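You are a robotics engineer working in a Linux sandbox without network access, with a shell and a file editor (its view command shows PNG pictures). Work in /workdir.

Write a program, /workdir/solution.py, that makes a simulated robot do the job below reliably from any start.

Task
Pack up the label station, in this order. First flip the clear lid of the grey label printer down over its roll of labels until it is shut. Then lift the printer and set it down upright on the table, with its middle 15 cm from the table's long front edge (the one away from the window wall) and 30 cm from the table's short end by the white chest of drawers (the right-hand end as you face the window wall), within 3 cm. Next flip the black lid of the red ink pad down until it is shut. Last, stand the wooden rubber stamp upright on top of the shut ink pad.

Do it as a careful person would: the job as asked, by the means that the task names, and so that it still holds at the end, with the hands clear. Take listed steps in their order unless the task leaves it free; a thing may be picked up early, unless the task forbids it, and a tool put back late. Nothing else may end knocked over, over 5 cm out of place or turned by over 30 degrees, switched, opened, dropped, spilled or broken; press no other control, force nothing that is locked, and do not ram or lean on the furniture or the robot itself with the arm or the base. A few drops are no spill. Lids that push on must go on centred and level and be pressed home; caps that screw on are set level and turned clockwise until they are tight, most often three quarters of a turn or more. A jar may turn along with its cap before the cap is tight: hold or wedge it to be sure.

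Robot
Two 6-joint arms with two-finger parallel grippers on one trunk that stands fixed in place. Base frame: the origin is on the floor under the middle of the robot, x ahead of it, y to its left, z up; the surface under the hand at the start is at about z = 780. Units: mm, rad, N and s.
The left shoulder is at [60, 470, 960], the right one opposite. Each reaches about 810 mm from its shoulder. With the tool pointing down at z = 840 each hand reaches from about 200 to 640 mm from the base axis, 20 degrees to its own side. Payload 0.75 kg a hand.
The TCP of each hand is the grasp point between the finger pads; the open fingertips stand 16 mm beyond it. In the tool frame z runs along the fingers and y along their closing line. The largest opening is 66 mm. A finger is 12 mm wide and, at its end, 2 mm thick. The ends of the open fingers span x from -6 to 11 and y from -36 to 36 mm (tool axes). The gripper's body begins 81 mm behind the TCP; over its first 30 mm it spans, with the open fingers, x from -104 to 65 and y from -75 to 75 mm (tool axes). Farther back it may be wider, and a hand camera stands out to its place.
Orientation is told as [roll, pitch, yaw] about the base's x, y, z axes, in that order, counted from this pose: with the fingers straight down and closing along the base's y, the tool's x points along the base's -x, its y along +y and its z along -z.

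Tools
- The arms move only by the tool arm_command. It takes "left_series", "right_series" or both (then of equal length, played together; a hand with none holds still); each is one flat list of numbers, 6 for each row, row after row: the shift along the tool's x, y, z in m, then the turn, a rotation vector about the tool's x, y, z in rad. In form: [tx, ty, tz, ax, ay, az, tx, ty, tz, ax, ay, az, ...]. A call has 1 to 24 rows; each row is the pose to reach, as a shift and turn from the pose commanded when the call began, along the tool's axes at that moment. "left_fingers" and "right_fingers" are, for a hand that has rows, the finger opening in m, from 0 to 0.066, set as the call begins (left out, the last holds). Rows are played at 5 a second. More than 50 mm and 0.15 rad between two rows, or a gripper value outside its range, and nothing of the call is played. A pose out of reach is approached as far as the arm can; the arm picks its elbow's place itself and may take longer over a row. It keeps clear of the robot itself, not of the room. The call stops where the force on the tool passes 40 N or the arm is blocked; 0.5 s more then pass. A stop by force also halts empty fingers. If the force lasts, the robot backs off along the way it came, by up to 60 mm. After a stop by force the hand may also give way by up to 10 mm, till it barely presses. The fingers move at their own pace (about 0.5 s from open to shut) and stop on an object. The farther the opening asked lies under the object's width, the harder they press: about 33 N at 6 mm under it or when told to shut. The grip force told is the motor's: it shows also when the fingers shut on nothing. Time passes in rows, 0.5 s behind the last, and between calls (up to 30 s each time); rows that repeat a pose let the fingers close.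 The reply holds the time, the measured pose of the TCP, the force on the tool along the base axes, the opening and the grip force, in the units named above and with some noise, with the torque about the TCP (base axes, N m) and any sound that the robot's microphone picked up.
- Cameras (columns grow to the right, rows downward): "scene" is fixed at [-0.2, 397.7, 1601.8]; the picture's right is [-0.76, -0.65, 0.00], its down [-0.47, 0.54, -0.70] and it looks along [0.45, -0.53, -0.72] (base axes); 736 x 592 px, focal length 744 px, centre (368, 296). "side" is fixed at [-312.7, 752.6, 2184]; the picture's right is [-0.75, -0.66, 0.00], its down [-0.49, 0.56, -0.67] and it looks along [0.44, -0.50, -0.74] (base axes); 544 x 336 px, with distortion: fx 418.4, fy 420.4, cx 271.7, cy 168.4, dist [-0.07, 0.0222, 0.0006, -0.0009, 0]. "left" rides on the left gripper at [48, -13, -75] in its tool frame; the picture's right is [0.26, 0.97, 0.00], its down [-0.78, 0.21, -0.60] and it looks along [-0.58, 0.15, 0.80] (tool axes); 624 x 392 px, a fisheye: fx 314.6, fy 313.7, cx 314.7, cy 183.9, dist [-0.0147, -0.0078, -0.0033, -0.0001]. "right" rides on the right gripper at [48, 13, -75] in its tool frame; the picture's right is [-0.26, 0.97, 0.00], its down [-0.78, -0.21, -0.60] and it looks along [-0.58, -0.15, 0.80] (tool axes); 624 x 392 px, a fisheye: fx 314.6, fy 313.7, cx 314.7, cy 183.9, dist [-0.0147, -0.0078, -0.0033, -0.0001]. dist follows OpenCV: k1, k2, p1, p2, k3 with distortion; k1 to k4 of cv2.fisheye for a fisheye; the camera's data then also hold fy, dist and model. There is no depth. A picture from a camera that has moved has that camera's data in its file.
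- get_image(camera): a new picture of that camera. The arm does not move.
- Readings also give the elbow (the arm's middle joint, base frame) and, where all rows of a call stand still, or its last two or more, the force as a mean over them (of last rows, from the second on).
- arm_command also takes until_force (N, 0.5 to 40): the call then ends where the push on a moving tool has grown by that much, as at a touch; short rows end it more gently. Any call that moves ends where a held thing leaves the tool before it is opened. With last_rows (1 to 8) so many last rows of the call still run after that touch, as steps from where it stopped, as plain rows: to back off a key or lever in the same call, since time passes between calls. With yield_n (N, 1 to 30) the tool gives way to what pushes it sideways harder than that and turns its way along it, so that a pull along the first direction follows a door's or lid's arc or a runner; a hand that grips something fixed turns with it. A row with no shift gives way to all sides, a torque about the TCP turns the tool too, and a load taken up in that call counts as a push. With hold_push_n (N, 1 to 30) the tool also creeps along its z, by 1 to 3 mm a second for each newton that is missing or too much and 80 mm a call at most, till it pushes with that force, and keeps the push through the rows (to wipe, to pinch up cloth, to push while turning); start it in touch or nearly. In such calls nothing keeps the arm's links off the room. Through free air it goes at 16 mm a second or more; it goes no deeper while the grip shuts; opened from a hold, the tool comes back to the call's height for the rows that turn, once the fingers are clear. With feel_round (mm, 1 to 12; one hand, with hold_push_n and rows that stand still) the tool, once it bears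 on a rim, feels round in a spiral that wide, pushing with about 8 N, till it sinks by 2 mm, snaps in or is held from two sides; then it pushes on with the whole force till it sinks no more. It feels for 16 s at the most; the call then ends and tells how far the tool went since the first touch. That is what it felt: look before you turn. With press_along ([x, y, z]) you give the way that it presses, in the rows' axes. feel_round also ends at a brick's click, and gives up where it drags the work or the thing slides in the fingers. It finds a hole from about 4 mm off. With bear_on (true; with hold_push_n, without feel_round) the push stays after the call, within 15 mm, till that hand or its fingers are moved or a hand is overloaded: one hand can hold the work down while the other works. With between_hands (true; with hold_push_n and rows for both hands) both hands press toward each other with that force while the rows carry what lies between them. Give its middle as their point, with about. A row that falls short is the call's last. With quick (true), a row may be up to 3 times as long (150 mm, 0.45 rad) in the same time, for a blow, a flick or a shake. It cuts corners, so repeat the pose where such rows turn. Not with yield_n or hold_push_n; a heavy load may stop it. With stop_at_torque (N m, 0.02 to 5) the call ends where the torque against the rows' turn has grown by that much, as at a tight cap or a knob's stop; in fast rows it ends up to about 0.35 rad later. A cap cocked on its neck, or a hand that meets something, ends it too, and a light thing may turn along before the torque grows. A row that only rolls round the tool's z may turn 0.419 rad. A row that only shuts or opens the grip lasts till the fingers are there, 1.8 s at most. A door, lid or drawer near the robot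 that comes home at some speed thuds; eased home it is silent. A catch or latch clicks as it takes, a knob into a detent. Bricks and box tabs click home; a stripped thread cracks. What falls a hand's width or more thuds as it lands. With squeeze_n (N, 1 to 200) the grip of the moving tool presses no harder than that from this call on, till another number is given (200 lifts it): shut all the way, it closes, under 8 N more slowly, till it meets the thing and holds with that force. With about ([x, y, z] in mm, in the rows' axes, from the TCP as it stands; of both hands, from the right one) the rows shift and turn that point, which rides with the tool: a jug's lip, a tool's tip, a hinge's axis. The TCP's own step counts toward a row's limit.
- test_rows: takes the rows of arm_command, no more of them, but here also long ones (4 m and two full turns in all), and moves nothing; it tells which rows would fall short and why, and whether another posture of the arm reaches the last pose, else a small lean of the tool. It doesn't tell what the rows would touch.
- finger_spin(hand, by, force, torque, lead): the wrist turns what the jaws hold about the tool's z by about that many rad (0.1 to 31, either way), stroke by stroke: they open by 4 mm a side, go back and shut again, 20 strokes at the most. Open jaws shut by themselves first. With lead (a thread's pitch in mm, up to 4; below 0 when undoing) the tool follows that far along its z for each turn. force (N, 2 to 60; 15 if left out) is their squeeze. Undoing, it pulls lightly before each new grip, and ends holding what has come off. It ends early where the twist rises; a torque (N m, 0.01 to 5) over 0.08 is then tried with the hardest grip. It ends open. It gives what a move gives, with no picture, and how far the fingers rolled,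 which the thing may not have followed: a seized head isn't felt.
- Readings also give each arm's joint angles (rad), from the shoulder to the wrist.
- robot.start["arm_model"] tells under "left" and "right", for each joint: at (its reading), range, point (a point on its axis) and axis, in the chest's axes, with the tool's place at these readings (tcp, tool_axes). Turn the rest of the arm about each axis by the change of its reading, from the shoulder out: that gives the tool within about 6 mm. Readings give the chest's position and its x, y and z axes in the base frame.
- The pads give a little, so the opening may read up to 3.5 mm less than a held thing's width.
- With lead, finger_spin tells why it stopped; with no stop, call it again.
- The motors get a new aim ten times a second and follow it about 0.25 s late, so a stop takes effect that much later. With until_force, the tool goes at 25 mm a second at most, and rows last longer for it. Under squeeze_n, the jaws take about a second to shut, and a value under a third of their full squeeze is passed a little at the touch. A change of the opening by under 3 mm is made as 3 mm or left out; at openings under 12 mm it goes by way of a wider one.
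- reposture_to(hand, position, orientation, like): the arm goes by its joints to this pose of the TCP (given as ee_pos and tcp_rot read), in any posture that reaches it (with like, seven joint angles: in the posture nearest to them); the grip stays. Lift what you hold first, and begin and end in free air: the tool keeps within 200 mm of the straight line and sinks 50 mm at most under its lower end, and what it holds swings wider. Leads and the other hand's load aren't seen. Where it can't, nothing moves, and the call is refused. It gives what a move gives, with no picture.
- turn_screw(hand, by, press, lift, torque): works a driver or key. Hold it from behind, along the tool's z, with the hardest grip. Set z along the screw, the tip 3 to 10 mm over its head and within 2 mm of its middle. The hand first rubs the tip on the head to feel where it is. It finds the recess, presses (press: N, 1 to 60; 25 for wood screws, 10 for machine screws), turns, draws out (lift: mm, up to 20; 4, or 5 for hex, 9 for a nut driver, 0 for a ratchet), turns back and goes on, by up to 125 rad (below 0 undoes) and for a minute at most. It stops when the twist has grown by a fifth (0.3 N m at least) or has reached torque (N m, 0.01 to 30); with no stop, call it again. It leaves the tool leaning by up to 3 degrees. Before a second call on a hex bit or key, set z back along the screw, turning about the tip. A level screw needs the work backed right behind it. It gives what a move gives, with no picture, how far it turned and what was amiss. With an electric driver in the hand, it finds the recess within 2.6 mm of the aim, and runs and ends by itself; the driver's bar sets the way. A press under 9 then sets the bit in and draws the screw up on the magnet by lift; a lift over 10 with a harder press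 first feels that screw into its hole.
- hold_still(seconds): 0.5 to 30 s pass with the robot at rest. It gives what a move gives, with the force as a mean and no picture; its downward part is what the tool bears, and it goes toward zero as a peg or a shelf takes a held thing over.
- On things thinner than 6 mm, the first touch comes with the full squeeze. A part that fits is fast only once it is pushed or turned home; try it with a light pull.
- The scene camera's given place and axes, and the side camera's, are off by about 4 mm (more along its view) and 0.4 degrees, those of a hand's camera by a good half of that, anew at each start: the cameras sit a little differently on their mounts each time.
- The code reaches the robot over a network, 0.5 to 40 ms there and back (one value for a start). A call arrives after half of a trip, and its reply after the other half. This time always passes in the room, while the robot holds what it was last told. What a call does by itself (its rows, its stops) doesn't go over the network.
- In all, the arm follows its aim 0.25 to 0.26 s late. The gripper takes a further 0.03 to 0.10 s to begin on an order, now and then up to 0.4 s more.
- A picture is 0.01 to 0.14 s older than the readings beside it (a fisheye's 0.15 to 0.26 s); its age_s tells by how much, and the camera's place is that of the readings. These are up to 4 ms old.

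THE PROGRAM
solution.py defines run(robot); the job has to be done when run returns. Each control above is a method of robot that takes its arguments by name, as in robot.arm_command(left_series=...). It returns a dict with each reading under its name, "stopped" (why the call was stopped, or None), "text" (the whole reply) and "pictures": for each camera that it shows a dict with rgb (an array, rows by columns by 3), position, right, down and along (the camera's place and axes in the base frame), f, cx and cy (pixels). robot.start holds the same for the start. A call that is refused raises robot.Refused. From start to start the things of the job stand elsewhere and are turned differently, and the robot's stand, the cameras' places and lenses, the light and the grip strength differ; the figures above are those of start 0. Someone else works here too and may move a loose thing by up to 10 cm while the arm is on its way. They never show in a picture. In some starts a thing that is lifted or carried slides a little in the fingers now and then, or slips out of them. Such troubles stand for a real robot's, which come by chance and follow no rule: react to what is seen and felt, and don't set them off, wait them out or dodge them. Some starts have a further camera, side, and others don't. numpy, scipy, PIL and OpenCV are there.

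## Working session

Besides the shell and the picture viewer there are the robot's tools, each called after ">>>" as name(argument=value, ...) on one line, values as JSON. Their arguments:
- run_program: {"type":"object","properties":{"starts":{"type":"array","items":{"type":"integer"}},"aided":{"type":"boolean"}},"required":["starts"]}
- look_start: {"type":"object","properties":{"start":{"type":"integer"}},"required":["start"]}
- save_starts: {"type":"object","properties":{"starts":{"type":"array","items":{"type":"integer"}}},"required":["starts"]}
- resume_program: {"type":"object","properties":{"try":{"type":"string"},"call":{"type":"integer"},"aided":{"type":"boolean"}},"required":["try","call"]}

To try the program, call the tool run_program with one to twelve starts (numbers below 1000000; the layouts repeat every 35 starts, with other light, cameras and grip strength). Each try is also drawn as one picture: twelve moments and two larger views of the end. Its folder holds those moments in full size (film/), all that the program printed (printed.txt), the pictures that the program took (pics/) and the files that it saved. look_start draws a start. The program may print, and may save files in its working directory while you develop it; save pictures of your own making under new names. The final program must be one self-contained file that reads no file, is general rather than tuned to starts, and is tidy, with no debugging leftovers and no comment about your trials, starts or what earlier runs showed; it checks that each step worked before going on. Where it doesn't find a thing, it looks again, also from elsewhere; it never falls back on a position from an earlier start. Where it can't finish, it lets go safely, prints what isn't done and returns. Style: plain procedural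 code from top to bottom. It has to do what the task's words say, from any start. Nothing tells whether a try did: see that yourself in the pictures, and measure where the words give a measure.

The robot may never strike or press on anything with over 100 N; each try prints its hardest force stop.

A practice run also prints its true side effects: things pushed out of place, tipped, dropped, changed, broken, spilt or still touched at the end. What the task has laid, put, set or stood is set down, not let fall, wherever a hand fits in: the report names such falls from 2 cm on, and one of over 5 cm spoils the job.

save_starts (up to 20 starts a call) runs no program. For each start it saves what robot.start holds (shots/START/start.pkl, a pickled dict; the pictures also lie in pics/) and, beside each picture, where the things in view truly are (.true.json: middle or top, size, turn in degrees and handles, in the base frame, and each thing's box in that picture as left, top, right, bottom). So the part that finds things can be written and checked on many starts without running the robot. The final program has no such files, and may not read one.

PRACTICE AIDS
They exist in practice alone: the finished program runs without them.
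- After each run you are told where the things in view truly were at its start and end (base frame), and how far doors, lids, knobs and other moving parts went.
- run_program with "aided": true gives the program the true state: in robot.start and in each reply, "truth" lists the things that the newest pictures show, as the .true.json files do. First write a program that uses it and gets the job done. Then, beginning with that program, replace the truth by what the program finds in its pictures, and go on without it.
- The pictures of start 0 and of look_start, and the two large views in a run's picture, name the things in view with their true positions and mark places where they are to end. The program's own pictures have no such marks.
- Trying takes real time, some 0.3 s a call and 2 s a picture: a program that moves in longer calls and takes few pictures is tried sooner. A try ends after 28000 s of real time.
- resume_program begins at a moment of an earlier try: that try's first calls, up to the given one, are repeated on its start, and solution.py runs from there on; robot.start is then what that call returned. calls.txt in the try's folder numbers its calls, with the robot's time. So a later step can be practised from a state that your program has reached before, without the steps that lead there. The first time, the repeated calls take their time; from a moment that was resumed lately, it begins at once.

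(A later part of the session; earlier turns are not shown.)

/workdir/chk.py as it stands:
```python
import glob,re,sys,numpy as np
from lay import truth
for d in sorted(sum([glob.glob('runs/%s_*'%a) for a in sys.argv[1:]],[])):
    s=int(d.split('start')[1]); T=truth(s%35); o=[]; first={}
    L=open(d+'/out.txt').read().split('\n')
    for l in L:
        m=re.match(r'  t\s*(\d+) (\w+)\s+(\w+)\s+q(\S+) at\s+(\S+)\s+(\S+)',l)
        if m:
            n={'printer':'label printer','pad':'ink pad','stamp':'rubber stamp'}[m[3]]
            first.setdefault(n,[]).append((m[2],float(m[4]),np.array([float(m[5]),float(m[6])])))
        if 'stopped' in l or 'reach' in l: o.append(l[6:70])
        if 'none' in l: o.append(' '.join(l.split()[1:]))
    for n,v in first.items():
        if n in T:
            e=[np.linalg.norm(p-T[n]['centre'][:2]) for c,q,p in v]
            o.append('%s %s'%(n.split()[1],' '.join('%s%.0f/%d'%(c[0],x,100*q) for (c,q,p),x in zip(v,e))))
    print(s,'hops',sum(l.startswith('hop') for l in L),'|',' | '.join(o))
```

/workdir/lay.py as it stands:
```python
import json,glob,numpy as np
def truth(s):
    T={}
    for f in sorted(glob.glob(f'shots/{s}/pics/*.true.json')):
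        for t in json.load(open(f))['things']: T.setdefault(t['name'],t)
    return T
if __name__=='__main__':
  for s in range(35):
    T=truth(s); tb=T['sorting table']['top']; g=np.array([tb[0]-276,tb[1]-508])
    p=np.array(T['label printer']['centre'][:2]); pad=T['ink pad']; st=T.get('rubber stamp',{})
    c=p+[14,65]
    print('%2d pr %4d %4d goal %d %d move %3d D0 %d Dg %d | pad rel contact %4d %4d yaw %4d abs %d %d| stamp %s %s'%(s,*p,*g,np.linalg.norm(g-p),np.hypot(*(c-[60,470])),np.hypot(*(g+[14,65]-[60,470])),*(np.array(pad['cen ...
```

>>> run_program(starts=[3507,3511,3520,3521,3522,3525,3526,3528,3530,3532,3516,3529])

```text
start 3507: the program ran to its end; ended at 124 s after 77 calls; force stops 0; side effects: none; picture: runs/047_start3507/film.png
truly, at the start (base frame, mm): printer lid middle [498.0, -135.0, 890.0], turned to 105.0 degrees (shut 0.0, open 105.0); label printer middle [350.0, -135.0, 820.0], turned -90.0 degrees; sorting table top [656.0, 208.0, 780.0], turned -90.0 degrees; ink pad lid middle [337.0, 33.0, 822.0], turned to 100.3 degrees (shut 0.0, open 178.0); rubber stamp middle [346.0, 360.0, 819.0], turned 102.0 degrees; ink pad middle [381.0, 13.0, 787.0], turned 65.0 degrees; printer lid latch middle [337.0, -180.0, 864.0], slid to -0.0 (shut 0.0, open 6.0); print key middle [302.0, -175.0, 858.0], slid to -0.0 (shut 0.0, open 3.0); printer power switch middle [301.0, -95.0, 859.0], turned to -12.0 degrees (shut -12.0, open 12.0); label roll middle [394.0, -135.0, 828.0], turned 0.0 degrees; parcel scale tare button middle [605.0, -151.0, 809.0], slid to -0.0 (shut 0.0, open 2.0); delivery card middle [580.0, -310.0, 780.0], turned -90.0 degrees; mailing bag middle [615.0, 191.0, 793.0], turned -164.0 degrees
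truly, at the end (base frame, mm): printer lid middle [431.0, -296.0, 868.0], turned to -0.0 degrees (shut 0.0, open 105.0); label printer middle [376.0, -296.0, 820.0], turned -90.0 degrees; sorting table top [656.0, 208.0, 780.0], turned -90.0 degrees; ink pad lid middle [380.0, 13.0, 794.0], turned to -0.0 degrees (shut 0.0, open 178.0); rubber stamp middle [382.0, 14.0, 835.0], turned 69.0 degrees; ink pad middle [381.0, 13.0, 787.0], turned 65.0 degrees; printer lid latch middle [363.0, -341.0, 864.0], slid to -0.0 (shut 0.0, open 6.0); print key middle [328.0, -335.0, 858.0], slid to -0.0 (shut 0.0, open 3.0); printer power switch middle [328.0, -255.0, 859.0], turned to -12.0 degrees (shut -12.0, open 12.0); label roll middle [437.0, -296.0, 828.0], turned 180.0 degrees; delivery card middle [580.0, -310.0, 780.0], turned -90.0 degrees; mailing bag middle [647.0, 425.0, 795.0], turned -70.0 degrees
truly, parts that move: printer lid turns from 0 (shut) to 105 (open) degrees: 105 at the start, -0 to 105 on the way, -0 at the end; ink pad lid turns from 0 (shut) to 178 (open) degrees: 100.3 at the start, -0 to 100.3 on the way, -0 at the end; printer lid latch slides from 0 (shut) to 6 (open) mm: -0 at the start, -0 to 1.5 on the way, -0 at the end; print key slides from 0 (shut) to 3 (open) mm: -0 at the start, -0 to -0 on the way, -0 at the end; printer power switch turns from -12 (shut) to 12 (open) degrees: -12 at the start, -12 to -12 on the way, -12 at the end; parcel scale tare button slides from 0 (shut) to 2 (open) mm: -0 at the start, -0 to -0 on the way, -0 at the end
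The label station is packed up.

start 3511: the program ran to its end; ended at 144 s after 86 calls; force stops 0; side effects: none; picture: runs/047_start3511/film.png
truly, at the start (base frame, mm): printer lid middle [464.0, -26.0, 890.0], turned to 105.0 degrees (shut 0.0, open 105.0); label printer middle [316.0, -26.0, 820.0], turned -90.0 degrees; sorting table top [656.0, 258.0, 780.0], turned -90.0 degrees; ink pad lid middle [320.0, 79.0, 822.0], turned to 100.3 degrees (shut 0.0, open 178.0); rubber stamp middle [287.0, 280.0, 819.0], turned 30.0 degrees; ink pad middle [295.0, 120.0, 787.0], turned -148.0 degrees; printer lid latch middle [303.0, -71.0, 864.0], slid to -0.0 (shut 0.0, open 6.0); print key middle [268.0, -66.0, 858.0], slid to -0.0 (shut 0.0, open 3.0); printer power switch middle [267.0, 14.0, 859.0], turned to -12.0 degrees (shut -12.0, open 12.0); label roll middle [360.0, -26.0, 828.0], turned 0.0 degrees; mailing bag middle [615.0, 241.0, 793.0], turned -164.0 degrees
truly, at the end (base frame, mm): printer lid middle [428.0, -242.0, 868.0], turned to -0.0 degrees (shut 0.0, open 105.0); label printer middle [374.0, -241.0, 820.0], turned -90.0 degrees; sorting table top [656.0, 258.0, 780.0], turned -90.0 degrees; ink pad lid middle [295.0, 119.0, 794.0], turned to -0.0 degrees (shut 0.0, open 178.0); rubber stamp middle [295.0, 118.0, 835.0], turned 12.0 degrees; ink pad middle [295.0, 120.0, 787.0], turned -148.0 degrees; printer lid latch middle [361.0, -286.0, 864.0], slid to -0.0 (shut 0.0, open 6.0); print key middle [325.0, -281.0, 858.0], slid to -0.0 (shut 0.0, open 3.0); printer power switch middle [325.0, -201.0, 859.0], turned to -12.0 degrees (shut -12.0, open 12.0); label roll middle [429.0, -239.0, 828.0],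 turned 180.0 degrees; delivery card middle [580.0, -260.0, 780.0], turned -90.0 degrees; mailing bag middle [647.0, 475.0, 795.0], turned -70.0 degrees
truly, parts that move: printer lid turns from 0 (shut) to 105 (open) degrees: 105 at the start, -0 to 105 on the way, -0 at the end; ink pad lid turns from 0 (shut) to 178 (open) degrees: 100.3 at the start, -0 to 100.3 on the way, -0 at the end; printer lid latch slides from 0 (shut) to 6 (open) mm: -0 at the start, -0 to 0.9 on the way, -0 at the end; print key slides from 0 (shut) to 3 (open) mm: -0 at the start, -0 to -0 on the way, -0 at the end; printer power switch turns from -12 (shut) to 12 (open) degrees: -12 at the start, -12 to -12 on the way, -12 at the end; parcel scale tare button slides from 0 (shut) to 2 (open) mm: -0 at the start, -0 to -0 on the way, -0 at the end
The label station is packed up.

start 3520: the program ran to its end; ended at 149 s after 91 calls; force stops 0; side effects: none; picture: runs/047_start3520/film.png
truly, at the start (base frame, mm): printer lid middle [578.0, -128.0, 890.0], turned to 105.0 degrees (shut 0.0, open 105.0); label printer middle [430.0, -128.0, 820.0], turned -90.0 degrees; sorting table top [756.0, 207.0, 780.0], turned -90.0 degrees; ink pad lid middle [429.0, 178.0, 822.0], turned to 100.3 degrees (shut 0.0, open 178.0); rubber stamp middle [464.0, 333.0, 819.0], turned 74.0 degrees; ink pad middle [477.0, 187.0, 787.0], turned 101.0 degrees; printer power switch middle [381.0, -88.0, 859.0], turned to -12.0 degrees (shut -12.0, open 12.0); print key middle [382.0, -168.0, 858.0], slid to -0.0 (shut 0.0, open 3.0); printer lid latch middle [417.0, -173.0, 864.0], slid to -0.0 (shut 0.0, open 6.0); label roll middle [474.0, -128.0, 828.0], turned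 0.0 degrees
truly, at the end (base frame, mm): printer lid middle [534.0, -303.0, 868.0], turned to 0.2 degrees (shut 0.0, open 105.0); label printer middle [479.0, -308.0, 820.0], turned -85.0 degrees; sorting table top [756.0, 207.0, 780.0], turned -90.0 degrees; ink pad lid middle [476.0, 186.0, 794.0], turned to -0.0 degrees (shut 0.0, open 178.0); rubber stamp middle [477.0, 186.0, 835.0], turned 58.0 degrees; ink pad middle [477.0, 187.0, 787.0], turned 101.0 degrees; print key middle [435.0, -352.0, 858.0], slid to -0.0 (shut 0.0, open 3.0); printer lid latch middle [471.0, -354.0, 864.0], slid to -0.0 (shut 0.0, open 6.0); printer power switch middle [427.0, -273.0, 859.0], turned to -12.0 degrees (shut -12.0, open 12.0); label roll middle [540.0, -300.0, 828.0], turned -175.0 degrees
truly, parts that move: printer lid turns from 0 (shut) to 105 (open) degrees: 105 at the start, -0 to 105 on the way, 0.2 at the end; ink pad lid turns from 0 (shut) to 178 (open) degrees: 100.3 at the start, -0 to 100.3 on the way, -0 at the end; printer power switch turns from -12 (shut) to 12 (open) degrees: -12 at the start, -12 to -12 on the way, -12 at the end; print key slides from 0 (shut) to 3 (open) mm: -0 at the start, -0 to -0 on the way, -0 at the end; printer lid latch slides from 0 (shut) to 6 (open) mm: -0 at the start, -0 to 3.7 on the way, -0 at the end; parcel scale tare button slides from 0 (shut) to 2 (open) mm: -0 at the start, -0 to -0 on the way, -0 at the end
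The label station is packed up.

start 3521: the program ran to its end; ended at 122 s after 73 calls; force stops 0; side effects: none; picture: runs/047_start3521/film.png
truly, at the start (base frame, mm): printer lid middle [502.0, -124.0, 890.0], turned to 105.0 degrees (shut 0.0, open 105.0); label printer middle [354.0, -124.0, 820.0], turned -90.0 degrees; sorting table top [656.0, 258.0, 780.0], turned -90.0 degrees; ink pad lid middle [379.0, 88.0, 822.0], turned to 100.3 degrees (shut 0.0, open 178.0); rubber stamp middle [373.0, 358.0, 819.0], turned -17.0 degrees; ink pad middle [374.0, 40.0, 787.0], turned -7.0 degrees; printer power switch middle [305.0, -84.0, 859.0], turned to -12.0 degrees (shut -12.0, open 12.0); print key middle [306.0, -164.0, 858.0], slid to -0.0 (shut 0.0, open 3.0); printer lid latch middle [341.0, -169.0, 864.0], slid to -0.0 (shut 0.0, open 6.0); label roll middle [398.0, -124.0, 828.0], turned 0.0 degrees
truly, at the end (base frame, mm): printer lid middle [428.0, -249.0, 868.0], turned to 0.2 degrees (shut 0.0, open 105.0); label printer middle [373.0, -249.0, 820.0], turned -89.0 degrees; sorting table top [656.0, 258.0, 780.0], turned -90.0 degrees; ink pad lid middle [374.0, 41.0, 794.0], turned to -0.0 degrees (shut 0.0, open 178.0); rubber stamp middle [379.0, 40.0, 835.0], turned -51.0 degrees; ink pad middle [374.0, 40.0, 787.0], turned -7.0 degrees; printer lid latch middle [361.0, -294.0, 864.0], slid to -0.0 (shut 0.0, open 6.0); print key middle [325.0, -290.0, 858.0], slid to -0.0 (shut 0.0, open 3.0); printer power switch middle [324.0, -210.0, 859.0], turned to -12.0 degrees (shut -12.0, open 12.0); label roll middle [431.0, -249.0, 828.0], turned -179.0 degrees; mailing bag middle [647.0, 475.0, 795.0],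 turned -70.0 degrees; delivery card middle [580.0, -260.0, 780.0], turned -90.0 degrees
truly, parts that move: printer lid turns from 0 (shut) to 105 (open) degrees: 105 at the start, -0 to 105 on the way, 0.2 at the end; ink pad lid turns from 0 (shut) to 178 (open) degrees: 100.3 at the start, -0 to 100.3 on the way, -0 at the end; printer power switch turns from -12 (shut) to 12 (open) degrees: -12 at the start, -12 to -12 on the way, -12 at the end; print key slides from 0 (shut) to 3 (open) mm: -0 at the start, -0 to -0 on the way, -0 at the end; printer lid latch slides from 0 (shut) to 6 (open) mm: -0 at the start, -0 to 2 on the way, -0 at the end; parcel scale tare button slides from 0 (shut) to 2 (open) mm: -0 at the start, -0 to -0 on the way, -0 at the end; clear key slides from 0 (shut) to 3 (open) mm: -0 at the start, -0 to -0 on the way, -0 at the end
The label station is packed up.

start 3522: the program ran to its end; ended at 114 s after 71 calls; force stops 0; side effects: none; picture: runs/047_start3522/film.png
truly, at the start (base frame, mm): printer lid middle [558.0, -173.0, 890.0], turned to 105.0 degrees (shut 0.0, open 105.0); label printer middle [410.0, -173.0, 820.0], turned -90.0 degrees; sorting table top [706.0, 208.0, 780.0], turned -90.0 degrees; ink pad lid middle [340.0, 109.0, 822.0], turned to 100.3 degrees (shut 0.0, open 178.0); rubber stamp middle [319.0, 234.0, 819.0], turned -4.0 degrees; ink pad middle [369.0, 70.0, 787.0], turned 37.0 degrees; print key middle [362.0, -213.0, 858.0], slid to -0.0 (shut 0.0, open 3.0); printer power switch middle [361.0, -133.0, 859.0], turned to -12.0 degrees (shut -12.0, open 12.0); printer lid latch middle [397.0, -218.0, 864.0], slid to -0.0 (shut 0.0, open 6.0); label roll middle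 [454.0, -173.0, 828.0], turned 0.0 degrees
truly, at the end (base frame, mm): printer lid middle [478.0, -292.0, 868.0], turned to -0.0 degrees (shut 0.0, open 105.0); label printer middle [424.0, -291.0, 820.0], turned -90.0 degrees; sorting table top [706.0, 208.0, 780.0], turned -90.0 degrees; ink pad lid middle [368.0, 71.0, 794.0], turned to -0.0 degrees (shut 0.0, open 178.0); rubber stamp middle [368.0, 70.0, 835.0], turned -14.0 degrees; ink pad middle [369.0, 70.0, 787.0], turned 37.0 degrees; print key middle [375.0, -331.0, 858.0], slid to -0.0 (shut 0.0, open 3.0); printer lid latch middle [411.0, -336.0, 864.0], slid to -0.0 (shut 0.0, open 6.0); printer power switch middle [375.0, -251.0, 859.0], turned to -12.0 degrees (shut -12.0, open 12.0); label roll middle [485.0, -291.0, 828.0], turned 180.0 degrees; delivery card middle [630.0, -310.0, 780.0], turned -90.0 degrees
truly, parts that move: printer lid turns from 0 (shut) to 105 (open) degrees: 105 at the start, -0 to 105 on the way, -0 at the end; ink pad lid turns from 0 (shut) to 178 (open) degrees: 100.3 at the start, -0 to 100.3 on the way, -0 at the end; print key slides from 0 (shut) to 3 (open) mm: -0 at the start, -0 to -0 on the way, -0 at the end; printer power switch turns from -12 (shut) to 12 (open) degrees: -12 at the start, -12 to -12 on the way, -12 at the end; printer lid latch slides from 0 (shut) to 6 (open) mm: -0 at the start, -0 to 0.6 on the way, -0 at the end; parcel scale tare button slides from 0 (shut) to 2 (open) mm: -0 at the start, -0 to -0 on the way, -0 at the end; clear key slides from 0 (shut) to 3 (open) mm: -0 at the start, -0 to -0 on the way, -0 at the end
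The label station is packed up.

start 3525: the program ran to its end; ended at 146 s after 89 calls; force stops 0; side effects: none; picture: runs/047_start3525/film.png
truly, at the start (base frame, mm): printer lid middle [594.0, -93.0, 890.0], turned to 105.0 degrees (shut 0.0, open 105.0); label printer middle [446.0, -93.0, 820.0], turned -90.0 degrees; sorting table top [656.0, 207.0, 780.0], turned -90.0 degrees; ink pad lid middle [369.0, 21.0, 822.0], turned to 100.3 degrees (shut 0.0, open 178.0); rubber stamp middle [270.0, 193.0, 819.0], turned 54.0 degrees; ink pad middle [381.0, 68.0, 787.0], turned 166.0 degrees; printer lid latch middle [433.0, -138.0, 864.0], slid to -0.0 (shut 0.0, open 6.0); print key middle [398.0, -133.0, 858.0], slid to -0.0 (shut 0.0, open 3.0); printer power switch middle [397.0, -53.0, 859.0], turned to -12.0 degrees (shut -12.0, open 12.0); label roll middle [490.0, -93.0, 828.0], turned 0.0 degrees; parcel scale tare button middle [605.0, -151.0, 809.0], slid to -0.0 (shut 0.0, open 2.0); delivery card middle [580.0, -310.0, 780.0], turned -90.0 degrees; mailing bag middle [615.0, 191.0, 793.0], turned -164.0 degrees
truly, at the end (base frame, mm): printer lid middle [440.0, -315.0, 868.0], turned to -0.0 degrees (shut 0.0, open 105.0); label printer middle [385.0, -314.0, 820.0], turned -90.0 degrees; sorting table top [656.0, 207.0, 780.0], turned -90.0 degrees; ink pad lid middle [381.0, 67.0, 794.0], turned to -0.0 degrees (shut 0.0, open 178.0); rubber stamp middle [387.0, 71.0, 835.0], turned 57.0 degrees; ink pad middle [381.0, 68.0, 787.0], turned 166.0 degrees; printer lid latch middle [372.0, -359.0, 864.0], slid to -0.0 (shut 0.0, open 6.0); print key middle [337.0, -354.0, 858.0], slid to -0.0 (shut 0.0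, open 3.0); printer power switch middle [337.0, -274.0, 859.0], turned to -12.0 degrees (shut -12.0, open 12.0); label roll middle [446.0, -312.0, 828.0], turned 180.0 degrees; delivery card middle [580.0, -310.0, 780.0], turned -90.0 degrees; mailing bag middle [647.0, 425.0, 795.0], turned -70.0 degrees
truly, parts that move: printer lid turns from 0 (shut) to 105 (open) degrees: 105 at the start, -0 to 105 on the way, -0 at the end; ink pad lid turns from 0 (shut) to 178 (open) degrees: 100.3 at the start, -0 to 100.3 on the way, -0 at the end; printer lid latch slides from 0 (shut) to 6 (open) mm: -0 at the start, -0 to 3.9 on the way, -0 at the end; print key slides from 0 (shut) to 3 (open) mm: -0 at the start, -0 to -0 on the way, -0 at the end; printer power switch turns from -12 (shut) to 12 (open) degrees: -12 at the start, -12 to -12 on the way, -12 at the end; parcel scale tare button slides from 0 (shut) to 2 (open) mm: -0 at the start, -0 to -0 on the way, -0 at the end; booking dial turns from -45 (shut) to 45 (open) degrees: 45 at the start, 45 to 45 on the way, 45 at the end; clear key slides from 0 (shut) to 3 (open) mm: -0 at the start, -0 to -0 on the way, -0 at the end
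The label station is packed up.

start 3526: the program ran to its end; ended at 139 s after 81 calls; force stops 0; side effects: none; picture: runs/047_start3526/film.png
truly, at the start (base frame, mm): printer lid middle [576.0, -110.0, 890.0], turned to 105.0 degrees (shut 0.0, open 105.0); label printer middle [428.0, -110.0, 820.0], turned -90.0 degrees; sorting table top [706.0, 207.0, 780.0], turned -90.0 degrees; ink pad lid middle [364.0, 61.0, 822.0], turned to 100.3 degrees (shut 0.0, open 178.0); rubber stamp middle [498.0, 246.0, 819.0], turned -159.0 degrees; ink pad middle [368.0, 109.0, 787.0], turned 175.0 degrees; printer power switch middle [379.0, -70.0, 859.0], turned to -12.0 degrees (shut -12.0, open 12.0); print key middle [380.0, -150.0, 858.0], slid to -0.0 (shut 0.0, open 3.0); printer lid latch middle [415.0, -155.0, 864.0], slid to -0.0 (shut 0.0, open 6.0); label roll middle [472.0, -110.0, 828.0], turned 0.0 degrees; mailing bag middle [665.0, 191.0, 793.0], turned -164.0 degrees
truly, at the end (base frame, mm): printer lid middle [481.0, -291.0, 868.0], turned to -0.0 degrees (shut 0.0, open 105.0); label printer middle [426.0, -291.0, 820.0], turned -90.0 degrees; sorting table top [706.0, 207.0, 780.0], turned -90.0 degrees; ink pad lid middle [368.0, 108.0, 794.0], turned to -0.0 degrees (shut 0.0, open 178.0); rubber stamp middle [370.0, 109.0, 835.0], turned 179.0 degrees; ink pad middle [368.0, 109.0, 787.0], turned 175.0 degrees; print key middle [379.0, -332.0, 858.0], slid to -0.0 (shut 0.0, open 3.0); printer lid latch middle [414.0, -336.0, 864.0], slid to -0.0 (shut 0.0, open 6.0); printer power switch middle [378.0, -252.0, 859.0], turned to -12.0 degrees (shut -12.0, open 12.0); label roll middle [487.0, -288.0,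 828.0], turned -180.0 degrees; delivery card middle [630.0, -310.0, 780.0], turned -90.0 degrees
truly, parts that move: printer lid turns from 0 (shut) to 105 (open) degrees: 105 at the start, -0 to 105 on the way, -0 at the end; ink pad lid turns from 0 (shut) to 178 (open) degrees: 100.3 at the start, -0 to 100.3 on the way, -0 at the end; printer power switch turns from -12 (shut) to 12 (open) degrees: -12 at the start, -12 to -12 on the way, -12 at the end; print key slides from 0 (shut) to 3 (open) mm: -0 at the start, -0 to -0 on the way, -0 at the end; printer lid latch slides from 0 (shut) to 6 (open) mm: -0 at the start, -0 to 2 on the way, -0 at the end; parcel scale tare button slides from 0 (shut) to 2 (open) mm: -0 at the start, -0 to -0 on the way, -0 at the end; booking dial turns from -45 (shut) to 45 (open) degrees: 45 at the start, 45 to 45 on the way, 45 at the end
The label station is packed up.

start 3528: the program ran to its end; ended at 118 s after 68 calls; force stops 0; side effects: none; picture: runs/047_start3528/film.png
truly, at the start (base frame, mm): printer lid middle [533.0, -97.0, 890.0], turned to 105.0 degrees (shut 0.0, open 105.0); label printer middle [385.0, -97.0, 820.0], turned -90.0 degrees; sorting table top [706.0, 307.0, 780.0], turned -90.0 degrees; ink pad lid middle [457.0, 111.0, 822.0], turned to 100.3 degrees (shut 0.0, open 178.0); rubber stamp middle [358.0, 429.0, 819.0], turned -134.0 degrees; ink pad middle [505.0, 118.0, 787.0], turned 98.0 degrees; printer lid latch middle [372.0, -142.0, 864.0], slid to -0.0 (shut 0.0, open 6.0); print key middle [337.0, -137.0, 858.0], slid to -0.0 (shut 0.0, open 3.0); printer power switch middle [336.0, -57.0, 859.0], turned to -12.0 degrees (shut -12.0, open 12.0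); label roll middle [429.0, -97.0, 828.0], turned 0.0 degrees; delivery card middle [630.0, -210.0, 780.0], turned -90.0 degrees; parcel scale tare button middle [655.0, -51.0, 809.0], slid to -0.0 (shut 0.0, open 2.0)
truly, at the end (base frame, mm): printer lid middle [482.0, -209.0, 868.0], turned to 0.2 degrees (shut 0.0, open 105.0); label printer middle [427.0, -210.0, 820.0], turned -88.0 degrees; sorting table top [706.0, 307.0, 780.0], turned -90.0 degrees; ink pad lid middle [504.0, 118.0, 794.0], turned to -0.0 degrees (shut 0.0, open 178.0); rubber stamp middle [502.0, 112.0, 835.0], turned -164.0 degrees; ink pad middle [505.0, 118.0, 787.0], turned 98.0 degrees; print key middle [381.0, -252.0, 858.0], slid to -0.0 (shut 0.0, open 3.0); printer lid latch middle [416.0, -256.0, 864.0], slid to -0.0 (shut 0.0, open 6.0); printer power switch middle [378.0, -172.0, 859.0], turned to -12.0 degrees (shut -12.0, open 12.0); label roll middle [483.0, -209.0, 828.0], turned -178.0 degrees
truly, parts that move: printer lid turns from 0 (shut) to 105 (open) degrees: 105 at the start, -0 to 105 on the way, 0.2 at the end; ink pad lid turns from 0 (shut) to 178 (open) degrees: 100.3 at the start, -0 to 100.3 on the way, -0 at the end; printer lid latch slides from 0 (shut) to 6 (open) mm: -0 at the start, -0 to 0.7 on the way, -0 at the end; print key slides from 0 (shut) to 3 (open) mm: -0 at the start, -0 to -0 on the way, -0 at the end; printer power switch turns from -12 (shut) to 12 (open) degrees: -12 at the start, -12 to -12 on the way, -12 at the end; parcel scale tare button slides from 0 (shut) to 2 (open) mm: -0 at the start, -0 to -0 on the way, -0 at the end
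The label station is packed up.

start 3530: the program ran to its end; ended at 137 s after 86 calls; force stops 0; side effects: ink pad was pushed out of place; picture: runs/047_start3530/film.png
truly, at the start (base frame, mm): printer lid middle [533.0, -219.0, 890.0], turned to 105.0 degrees (shut 0.0, open 105.0); label printer middle [385.0, -219.0, 820.0], turned -90.0 degrees; sorting table top [656.0, 258.0, 780.0], turned -90.0 degrees; ink pad lid middle [333.0, 202.0, 822.0], turned to 100.3 degrees (shut 0.0, open 178.0); rubber stamp middle [303.0, 350.0, 819.0], turned -145.0 degrees; ink pad middle [375.0, 179.0, 787.0], turned 62.0 degrees; printer power switch middle [336.0, -179.0, 859.0], turned to -12.0 degrees (shut -12.0, open 12.0); mailing bag middle [615.0, 241.0, 793.0], turned -164.0 degrees; label roll middle [429.0, -219.0, 828.0], turned 0.0 degrees
truly, at the end (base frame, mm): printer lid middle [427.0, -253.0, 868.0], turned to -0.0 degrees (shut 0.0, open 105.0); label printer middle [372.0, -253.0, 820.0], turned -90.0 degrees; sorting table top [656.0, 258.0, 780.0], turned -90.0 degrees; ink pad lid middle [367.0, 129.0, 784.0], turned to 178.0 degrees (shut 0.0, open 178.0); rubber stamp middle [303.0, 350.0, 819.0], turned -145.0 degrees; ink pad middle [391.0, 60.0, 787.0], turned 20.0 degrees; printer lid latch middle [359.0, -298.0, 864.0], slid to -0.0 (shut 0.0, open 6.0); print key middle [324.0, -293.0, 858.0], slid to -0.0 (shut 0.0, open 3.0); printer power switch middle [323.0, -213.0, 859.0], turned to -12.0 degrees (shut -12.0, open 12.0); label roll middle [433.0, -253.0, 828.0], turned 180.0 degrees; mailing bag middle [647.0, 475.0, 795.0], turned -70.0 degrees; delivery card middle [580.0, -260.0, 780.0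], turned -90.0 degrees; mailing bag middle [615.0, 241.0, 793.0], turned -164.0 degrees
truly, parts that move: printer lid turns from 0 (shut) to 105 (open) degrees: 105 at the start, -0 to 105 on the way, -0 at the end; ink pad lid turns from 0 (shut) to 178 (open) degrees: 100.3 at the start, 100.3 to 178 on the way, 178 at the end; printer power switch turns from -12 (shut) to 12 (open) degrees: -12 at the start, -12 to -12 on the way, -12 at the end; print key slides from 0 (shut) to 3 (open) mm: -0 at the start, -0 to -0 on the way, -0 at the end; printer lid latch slides from 0 (shut) to 6 (open) mm: -0 at the start, -0 to 2.9 on the way, -0 at the end; parcel scale tare button slides from 0 (shut) to 2 (open) mm: -0 at the start, -0 to -0 on the way, -0 at the end; clear key slides from 0 (shut) to 3 (open) mm: -0 at the start, -0 to -0 on the way, -0 at the end
Stopped because the ink pad's lid does not shut. Not done: shut the ink pad's lid; stand the stamp on the ink pad.

start 3532: the program ran to its end; ended at 163 s after 101 calls; force stops 0; side effects: none; picture: runs/047_start3532/film.png
truly, at the start (base frame, mm): printer lid middle [531.0, -87.0, 890.0], turned to 105.0 degrees (shut 0.0, open 105.0); label printer middle [383.0, -87.0, 820.0], turned -90.0 degrees; sorting table top [706.0, 208.0, 780.0], turned -90.0 degrees; ink pad lid middle [432.0, 166.0, 822.0], turned to 100.3 degrees (shut 0.0, open 178.0); rubber stamp middle [386.0, 233.0, 819.0], turned 163.0 degrees; ink pad middle [442.0, 118.0, 787.0], turned 12.0 degrees; printer power switch middle [334.0, -47.0, 859.0], turned to -12.0 degrees (shut -12.0, open 12.0); print key middle [335.0, -127.0, 858.0], slid to -0.0 (shut 0.0, open 3.0); printer lid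 latch middle [370.0, -132.0, 864.0], slid to -0.0 (shut 0.0, open 6.0); label roll middle [427.0, -87.0, 828.0], turned 0.0 degrees
truly, at the end (base frame, mm): printer lid middle [478.0, -309.0, 868.0], turned to -0.0 degrees (shut 0.0, open 105.0); label printer middle [423.0, -309.0, 820.0], turned -90.0 degrees; sorting table top [706.0, 208.0, 780.0], turned -90.0 degrees; ink pad lid middle [441.0, 119.0, 794.0], turned to -0.0 degrees (shut 0.0, open 178.0); rubber stamp middle [447.0, 118.0, 835.0], turned 157.0 degrees; ink pad middle [442.0, 118.0, 787.0], turned 12.0 degrees; print key middle [375.0, -349.0, 858.0], slid to -0.0 (shut 0.0, open 3.0); printer lid latch middle [410.0, -354.0, 864.0], slid to -0.0 (shut 0.0, open 6.0); printer power switch middle [374.0, -269.0, 859.0], turned to -12.0 degrees (shut -12.0, open 12.0); label roll middle [484.0, -306.0, 828.0], turned 180.0 degrees; delivery card middle [630.0, -310.0, 780.0], turned -90.0 degrees
truly, parts that move: printer lid turns from 0 (shut) to 105 (open) degrees: 105 at the start, -0 to 105 on the way, -0 at the end; ink pad lid turns from 0 (shut) to 178 (open) degrees: 100.3 at the start, -0 to 100.3 on the way, -0 at the end; printer power switch turns from -12 (shut) to 12 (open) degrees: -12 at the start, -12 to -12 on the way, -12 at the end; print key slides from 0 (shut) to 3 (open) mm: -0 at the start, -0 to -0 on the way, -0 at the end; printer lid latch slides from 0 (shut) to 6 (open) mm: -0 at the start, -0 to 2.5 on the way, -0 at the end; parcel scale tare button slides from 0 (shut) to 2 (open) mm: -0 at the start, -0 to -0 on the way, -0 at the end; booking dial turns from -45 (shut) to 45 (open) degrees: 45 at the start, 45 to 45 on the way, 45 at the end
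The label station is packed up.

start 3516: the program ran to its end; ended at 156 s after 88 calls; force stops 0; side effects: none; picture: runs/047_start3516/film.png
truly, at the start (base frame, mm): printer lid middle [563.0, -15.0, 890.0], turned to 105.0 degrees (shut 0.0, open 105.0); label printer middle [415.0, -15.0, 820.0], turned -90.0 degrees; sorting table top [756.0, 307.0, 780.0], turned -90.0 degrees; ink pad lid middle [498.0, 134.0, 822.0], turned to 100.3 degrees (shut 0.0, open 178.0); rubber stamp middle [396.0, 294.0, 819.0], turned 51.0 degrees; ink pad middle [457.0, 159.0, 787.0], turned -121.0 degrees; printer power switch middle [366.0, 25.0, 859.0], turned to -12.0 degrees (shut -12.0, open 12.0); print key middle [367.0, -55.0, 858.0], slid to -0.0 (shut 0.0, open 3.0); printer lid latch middle [402.0, -60.0, 864.0], slid to -0.0 (shut 0.0, open 6.0); label roll middle [459.0, -15.0, 828.0], turned 0.0 degrees
truly, at the end (base frame, mm): printer lid middle [528.0, -194.0, 868.0], turned to 0.3 degrees (shut 0.0, open 105.0); label printer middle [473.0, -194.0, 820.0], turned -90.0 degrees; sorting table top [756.0, 307.0, 780.0], turned -90.0 degrees; ink pad lid middle [458.0, 158.0, 794.0], turned to -0.0 degrees (shut 0.0, open 178.0); rubber stamp middle [459.0, 161.0, 835.0], turned 41.0 degrees; ink pad middle [457.0, 159.0, 787.0], turned -121.0 degrees; print key middle [425.0, -234.0, 858.0], slid to -0.0 (shut 0.0, open 3.0); printer lid latch middle [460.0, -239.0, 864.0], slid to -0.0 (shut 0.0, open 6.0); printer power switch middle [424.0, -154.0, 859.0], turned to -12.0 degrees (shut -12.0, open 12.0); label roll middle [517.0, -191.0, 828.0], turned 0.0 degrees
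truly, parts that move: printer lid turns from 0 (shut) to 105 (open) degrees: 105 at the start, -0 to 105 on the way, 0.3 at the end; ink pad lid turns from 0 (shut) to 178 (open) degrees: 100.3 at the start, -0 to 100.3 on the way, -0 at the end; printer power switch turns from -12 (shut) to 12 (open) degrees: -12 at the start, -12 to -12 on the way, -12 at the end; print key slides from 0 (shut) to 3 (open) mm: -0 at the start, -0 to -0 on the way, -0 at the end; printer lid latch slides from 0 (shut) to 6 (open) mm: -0 at the start, -0 to 3.7 on the way, -0 at the end; parcel scale tare button slides from 0 (shut) to 2 (open) mm: -0 at the start, -0 to -0 on the way, -0 at the end
The label station is packed up.

start 3529: the program ran to its end; ended at 150 s after 93 calls; force stops 0; side effects: none; picture: runs/047_start3529/film.png
truly, at the start (base frame, mm): printer lid middle [613.0, -67.0, 890.0], turned to 105.0 degrees (shut 0.0, open 105.0); label printer middle [465.0, -67.0, 820.0], turned -90.0 degrees; sorting table top [706.0, 307.0, 780.0], turned -90.0 degrees; ink pad lid middle [447.0, 117.0, 822.0], turned to 100.3 degrees (shut 0.0, open 178.0); rubber stamp middle [329.0, 327.0, 819.0], turned -41.0 degrees; ink pad middle [460.0, 164.0, 787.0], turned 164.0 degrees; printer power switch middle [416.0, -27.0, 859.0], turned to -12.0 degrees (shut -12.0, open 12.0); print key middle [417.0, -107.0, 858.0], slid to -0.0 (shut 0.0, open 3.0); printer lid latch middle [452.0, -112.0, 864.0], slid to -0.0 (shut 0.0, open 6.0); label roll middle [509.0, -67.0, 828.0], turned 0.0 degrees
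truly, at the end (base frame, mm): printer lid middle [475.0, -205.0, 868.0], turned to 0.2 degrees (shut 0.0, open 105.0); label printer middle [420.0, -205.0, 820.0], turned -89.0 degrees; sorting table top [706.0, 307.0, 780.0], turned -90.0 degrees; ink pad lid middle [460.0, 163.0, 794.0], turned to -0.0 degrees (shut 0.0, open 178.0); rubber stamp middle [465.0, 164.0, 835.0], turned -51.0 degrees; ink pad middle [460.0, 164.0, 787.0], turned 164.0 degrees; print key middle [372.0, -246.0, 858.0], slid to -0.0 (shut 0.0, open 3.0); printer lid latch middle [408.0, -250.0, 864.0], slid to -0.0 (shut 0.0, open 6.0); printer power switch middle [371.0, -166.0, 859.0], turned to -12.0 degrees (shut -12.0, open 12.0); label roll middle [475.0, -202.0, 828.0], turned -179.0 degrees
truly, parts that move: printer lid turns from 0 (shut) to 105 (open) degrees: 105 at the start, -0 to 105 on the way, 0.2 at the end; ink pad lid turns from 0 (shut) to 178 (open) degrees: 100.3 at the start, -0 to 100.3 on the way, -0 at the end; printer power switch turns from -12 (shut) to 12 (open) degrees: -12 at the start, -12 to -12 on the way, -12 at the end; print key slides from 0 (shut) to 3 (open) mm: -0 at the start, -0 to -0 on the way, -0 at the end; printer lid latch slides from 0 (shut) to 6 (open) mm: -0 at the start, -0 to 2.9 on the way, -0 at the end; parcel scale tare button slides from 0 (shut) to 2 (open) mm: -0 at the start, -0 to -0 on the way, -0 at the end; clear key slides from 0 (shut) to 3 (open) mm: -0 at the start, -0 to -0 on the way, -0 at the end; booking dial turns from -45 (shut) to 45 (open) degrees: 45 at the start, 45 to 45 on the way, 45 at the end
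The label station is packed up.
```

```bash
cd /workdir; python3 chk.py 047 | sed 's/left ink pad none -1.00 | //'; grep -h "^held" runs/047_*/out.txt | tr '\n' ';'
```

```text
3507 hops 1 | scene label printer none -1.00 | printer s5/35 r7/85 r5/81 r4/80 r166/76 | pad s70/90 l11/27 s3/72 l11/90 l6/89 | stamp s9/95 l5/96 l350/85
3511 hops 2 | printer s12/84 r24/85 r7/86 r4/79 r3/78 r130/76 r230/77 | pad s11/80 l14/81 l1/85 | stamp s11/92 l6/94 l169/86
3516 hops 2 | printer s6/81 r12/82 r9/81 r4/77 r147/73 r193/76 | pad s6/90 l9/95 l8/92 | stamp s7/92 l7/94 l8/94 l155/83
3520 hops 2 | printer s34/60 r9/79 r7/89 r8/82 r7/79 r161/74 r196/76 | pad s42/68 l9/74 l7/79 l7/89 | stamp s47/72 l3/79 l3/96 l151/88
3521 hops 1 | printer s9/52 r7/89 r10/83 r7/80 r129/79 | pad s8/76 l23/82 l16/85 l16/85 | stamp s9/93 l16/96 l333/84
3522 hops 1 | printer s3/72 r6/87 r12/79 r8/80 r128/76 | pad s4/72 l4/83 l5/87 | stamp s4/92 l5/95 l172/81
3525 hops 2 | printer s7/59 r13/85 r8/86 r7/80 r16/76 r83/76 r220/77 | pad s7/83 l15/91 l8/82 | stamp s8/83 l10/94 l178/88
3526 hops 2 | printer s1/60 r4/87 r0/81 r2/78 r99/77 r182/77 | pad s2/88 l7/85 l9/83 | stamp s2/81 l13/95 l198/82
3528 hops 1 | printer s3/60 r9/87 r1/83 r6/78 r117/75 | pad s16/47 l9/67 l7/84 | stamp s2/88 l9/96 l354/80
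3529 hops 2 | printer s9/57 r9/87 r4/81 r3/81 r84/76 r142/76 | pad s13/79 l11/84 l12/89 l15/79 | stamp s14/83 l12/96 l10/95 l216/82
3530 hops 1 | printer s3/60 r8/83 r10/82 r12/75 r5/76 r38/75 | pad s3/79 l9/76 l50/65 s98/67 l160/61 l196/74 l153/71 l126/72 s117/45 l100/39 s99/68 l103/55 l98/72 l71/76 l82/67 l72/54 l64/75 l64/76
3532 hops 3 | 'stopped in row 5 (right hand): the held thing left the tool; th | printer s6/42 r20/84 r14/81 r6/74 r121/73 r121/74 r224/74 | pad s9/85 l9/88 l3/88 | stamp s9/90 l3/96 l134/84
held    1   -1    1 0.42;held   -2    1   -5 0.42;held   -1   -3   -2 0.43;held   -0    3    1 0.34;held   -6    0   -2 0.31;held   -0    0   -2 0.44;held   -5   -1   -4 0.28;held   -3    2   -1 0.27;held    4    8    5 0.34;held   -2   -1   -5 0.26;held   -4   -2   -2 0.40;
```

```bash
cd /workdir; ls; cat runs/047_start3530/out.txt | head -100; ls runs/047_start3530 runs/047_start3530/*/ | head -100
```

```text
an.py
an2.py
an3.py
arm.py
b.sh
cal1.py
cal2.py
cal3.py
carry.py
chk.py
crop.py
ctl.py
dbg.py
dev.py
e1.py
e10.py
e11.py
e12.py
e13.py
e2.py
e3.py
e4.py
e5.py
e6.py
e7.py
e8.py
e9.py
ev1.py
ev2.py
ev3.py
final.py
final.sh
fm.py
fm2.py
fm3.py
head.txt
kin.py
lay.py
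lid.py
look.py
m_latch.py
m_rel.py
main.py
mk.sh
mk2.sh
mont.py
mv.py
o.sh
old
oo.sh
p.py
pad.py
pics
plot.py
pm.py
pm2.py
printer.py
printer_dbg.py
rel.py
runs
see.py
shots
solution.py
start0
t1.py
t10.py
t11.py
t12.py
t13.py
t14.py
t2.py
t3.py
t4.py
t5.py
t6.py
t7.py
t8.py
t9.py
tab.py
table.py
v
vt.py
  t  3 scene printer q0.60 at  383 -217  780 yaw    1 lean 0.0
  mount right -1.6  2.8 -2.5 0.46
  t  8 right printer q0.83 at  378 -222  775 yaw    1 lean 2.8 zero  0.0  0.0  0.0  0.0  0.0  0.0
  mount right -1.5  3.4 -2.5 0.47
  t 10 right printer q0.82 at  394 -224  780 yaw    1 lean 0.4 zero -0.2 -0.1 -0.1 -1.7 -1.1  1.1
  mount right -0.6  3.1 -2.1 0.43
  t 13 right printer q0.75 at  397 -220  778 yaw    1 lean 1.6 zero -0.2 -0.1 -0.1 -1.6 -1.3  1.1
  >> ['heard: click']
click0 t 23 tip   24  -36  105 d312 e  2  -1   4 F  1   1   9 lag  3  -9  -4 w0.0 g23 
  mount right  0.1  3.7 -3.5 0.39
  goal  381 -256  780 0.0
  mount right -1.0  4.1 -2.7 0.32
  goal  381 -255  780 0.0
  mount right -0.8  3.4 -3.0 0.38
  t 37 right printer q0.76 at  390 -221  781 yaw    1 lean 1.1 zero -0.1 -0.2 -0.2 -1.4 -0.8  1.2
down   t 43 tip   -3   -1   90 d399 e -1  -2  -1 F  2   2   7 lag  0   3  -3 w57.8 g0 
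shut   t 48 tip   -2   -0   85 d398 e -1  -1   0 F  1   3  10 lag  6   3  -6 w49.2 g33 
hop r 414 way  -12  -32    0 of  -12  -32    0 roll 0
leg    t 54 tip  -16  -30  124 d386 e -2   1  -3 F 15  14 -12 lag  9  62   3 w49.2 g33 
leg    t 59 tip  -16  -33   86 d368 e -2  -2   3 F -9  -4  12 lag  5  -8  -2 w49.2 g33 
  mount right -1.3  3.6 -2.6 0.39
  t 64 right printer q0.75 at  378 -256  781 yaw    0 lean 0.9 zero -0.2 -0.1 -0.2 -1.6 -0.9  1.1
placed   -1   -3    0
  t 67 scene pad     q0.79 at  373  181  780 yaw   62 lean 0.0
  mount left  0.7  3.7  0.9 0.48
  t 71 left  pad     q0.76 at  375  170  778 yaw   63 lean 2.2 zero  0.0  0.0  0.0  0.0  0.0  0.0
pushed t 78 tip   -2  -14   43 d439 e  3  -4   8 F-12  10   3 lag -0  -9   5 w0.0 g25 
  mount left  1.0  3.2  2.7 0.29
  t 81 left  pad     q0.65 at  369  129  761 yaw   19 lean 25.5 zero  0.1 -0.2 -0.1 -1.3  1.0 -0.7
  mount left  4.8 -0.2 -6.9 0.25
  sight left ink pad none -1.00
  t 83 scene pad     q0.67 at  380   81  780 yaw   25 lean 0.0
  mount left  0.7  4.0  1.5 0.39
  t 86 left  pad     q0.61 at  396   20  787 yaw   18 lean 2.8 zero  0.3  0.2  0.1  3.3 -9.2 -1.6
  mount left  1.5  3.5  1.1 0.47
  t 88 left  pad     q0.74 at  407  -14  782 yaw   20 lean 26.8 zero  0.3  0.5  0.2  2.9 -10.1 -1.5
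  mount left  0.9  3.0  0.8 0.47
  t 90 left  pad     q0.71 at  391   27  780 yaw   21 lean 23.2 zero  0.1 -0.4 -0.2  1.8 -2.7 -1.7
  mount left  1.5  3.4  0.6 0.46
  t 92 left  pad     q0.72 at  376   53  777 yaw   24 lean 23.5 zero  0.1 -1.0 -0.4  1.1  3.1 -1.5
  t 92 side  pad     q0.45 at  393   63  780 yaw   21 lean 0.0
  mount left  1.4  3.4  1.1 0.41
  t 94 left  pad     q0.39 at  355   81  790 yaw   22 lean 3.5 zero  0.1 -1.5 -0.7  1.3  8.3 -1.6
  t100 scene pad     q0.68 at  380   80  780 yaw   23 lean 0.0
  mount left  1.4  3.5  0.9 0.44
  t103 left  pad     q0.55 at  355   78  783 yaw   21 lean 8.4 zero  0.1 -1.5 -0.7  1.3  8.3 -1.6
  mount left  1.0  2.9  1.1 0.45
  t105 left  pad     q0.72 at  356   83  767 yaw   22 lean 21.7 zero -0.1 -1.6 -0.7  1.3 10.0 -0.5
  mount left  1.3  3.7  0.7 0.44
  t107 left  pad     q0.76 at  343  116  781 yaw   22 lean 5.5 zero -0.1 -2.0 -1.0  0.1 14.1 -0.3
pushed t114 tip    3  -12   44 d469 e  3  -1   9 F-11  14   4 lag -2 -13  10 w0.0 g23 
  mount left  1.3  3.0  0.9 0.44
  t117 left  pad     q0.67 at  351  101  770 yaw   24 lean 21.3 zero -0.1 -1.9 -1.0 -0.3 13.2 -0.3
  mount left  1.2  3.5  1.0 0.40
  t119 left  pad     q0.54 at  336  119  771 yaw   23 lean 11.3 zero -0.1 -2.2 -1.2 -0.2 17.0 -0.2
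  mount left  1.9  3.9  1.1 0.42
  t121 left  pad     q0.75 at  327  136  773 yaw   22 lean 6.8 zero -0.1 -2.4 -1.4  0.1 19.1 -0.2
pushed t128 tip    3  -12   44 d444 e  4  -1   9 F-10  11   4 lag -2 -14   8 w0.0 g26 
  mount left  0.9  3.8  0.6 0.43
  t131 left  pad     q0.76 at  332  131  778 yaw   22 lean 6.6 zero -0.1 -2.4 -1.5 -0.3 18.1 -0.2
END ["shut the ink pad's lid", 'stand the stamp on the ink pad']
runs/047_start3530:
calls.txt
film
film.png
log.pkl
out.txt
pics
printed.txt
solution.py

runs/047_start3530/film/:
00_0s.png
01_10s.png
02_22s.png
03_43s.png
04_54s.png
05_64s.png
06_73s.png
07_83s.png
08_98s.png
09_114s.png
10_128s.png
11_137s.png

runs/047_start3530/pics/:
000_left.json
000_left.png
000_right.json
000_right.png
000_scene.json
000_scene.png
000_side.json
000_side.png
002_scene.json
002_scene.png
004_right.json
004_right.png
007_right.json
007_right.png
009_right.json
009_right.png
020_right.json
020_right.png
022_right.json
022_right.png
025_right.json
025_right.png
048_right.json
048_right.png
050_scene.json
050_scene.png
052_left.json
052_left.png
059_left.json
059_left.png
061_left.json
061_left.png
062_scene.json
062_scene.png
064_left.json
064_left.png
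066_left.json
066_left.png
069_left.json
069_left.png
071_left.json
071_left.png
072_side.json
072_side.png
074_left.json
074_left.png
078_scene.json
078_scene.png
080_left.json
080_left.png
083_left.json
083_left.png
085_left.json
085_left.png
091_left.json
091_left.png
093_left.json
093_left.png
096_left.json
096_left.png
102_left.json
102_left.png
```

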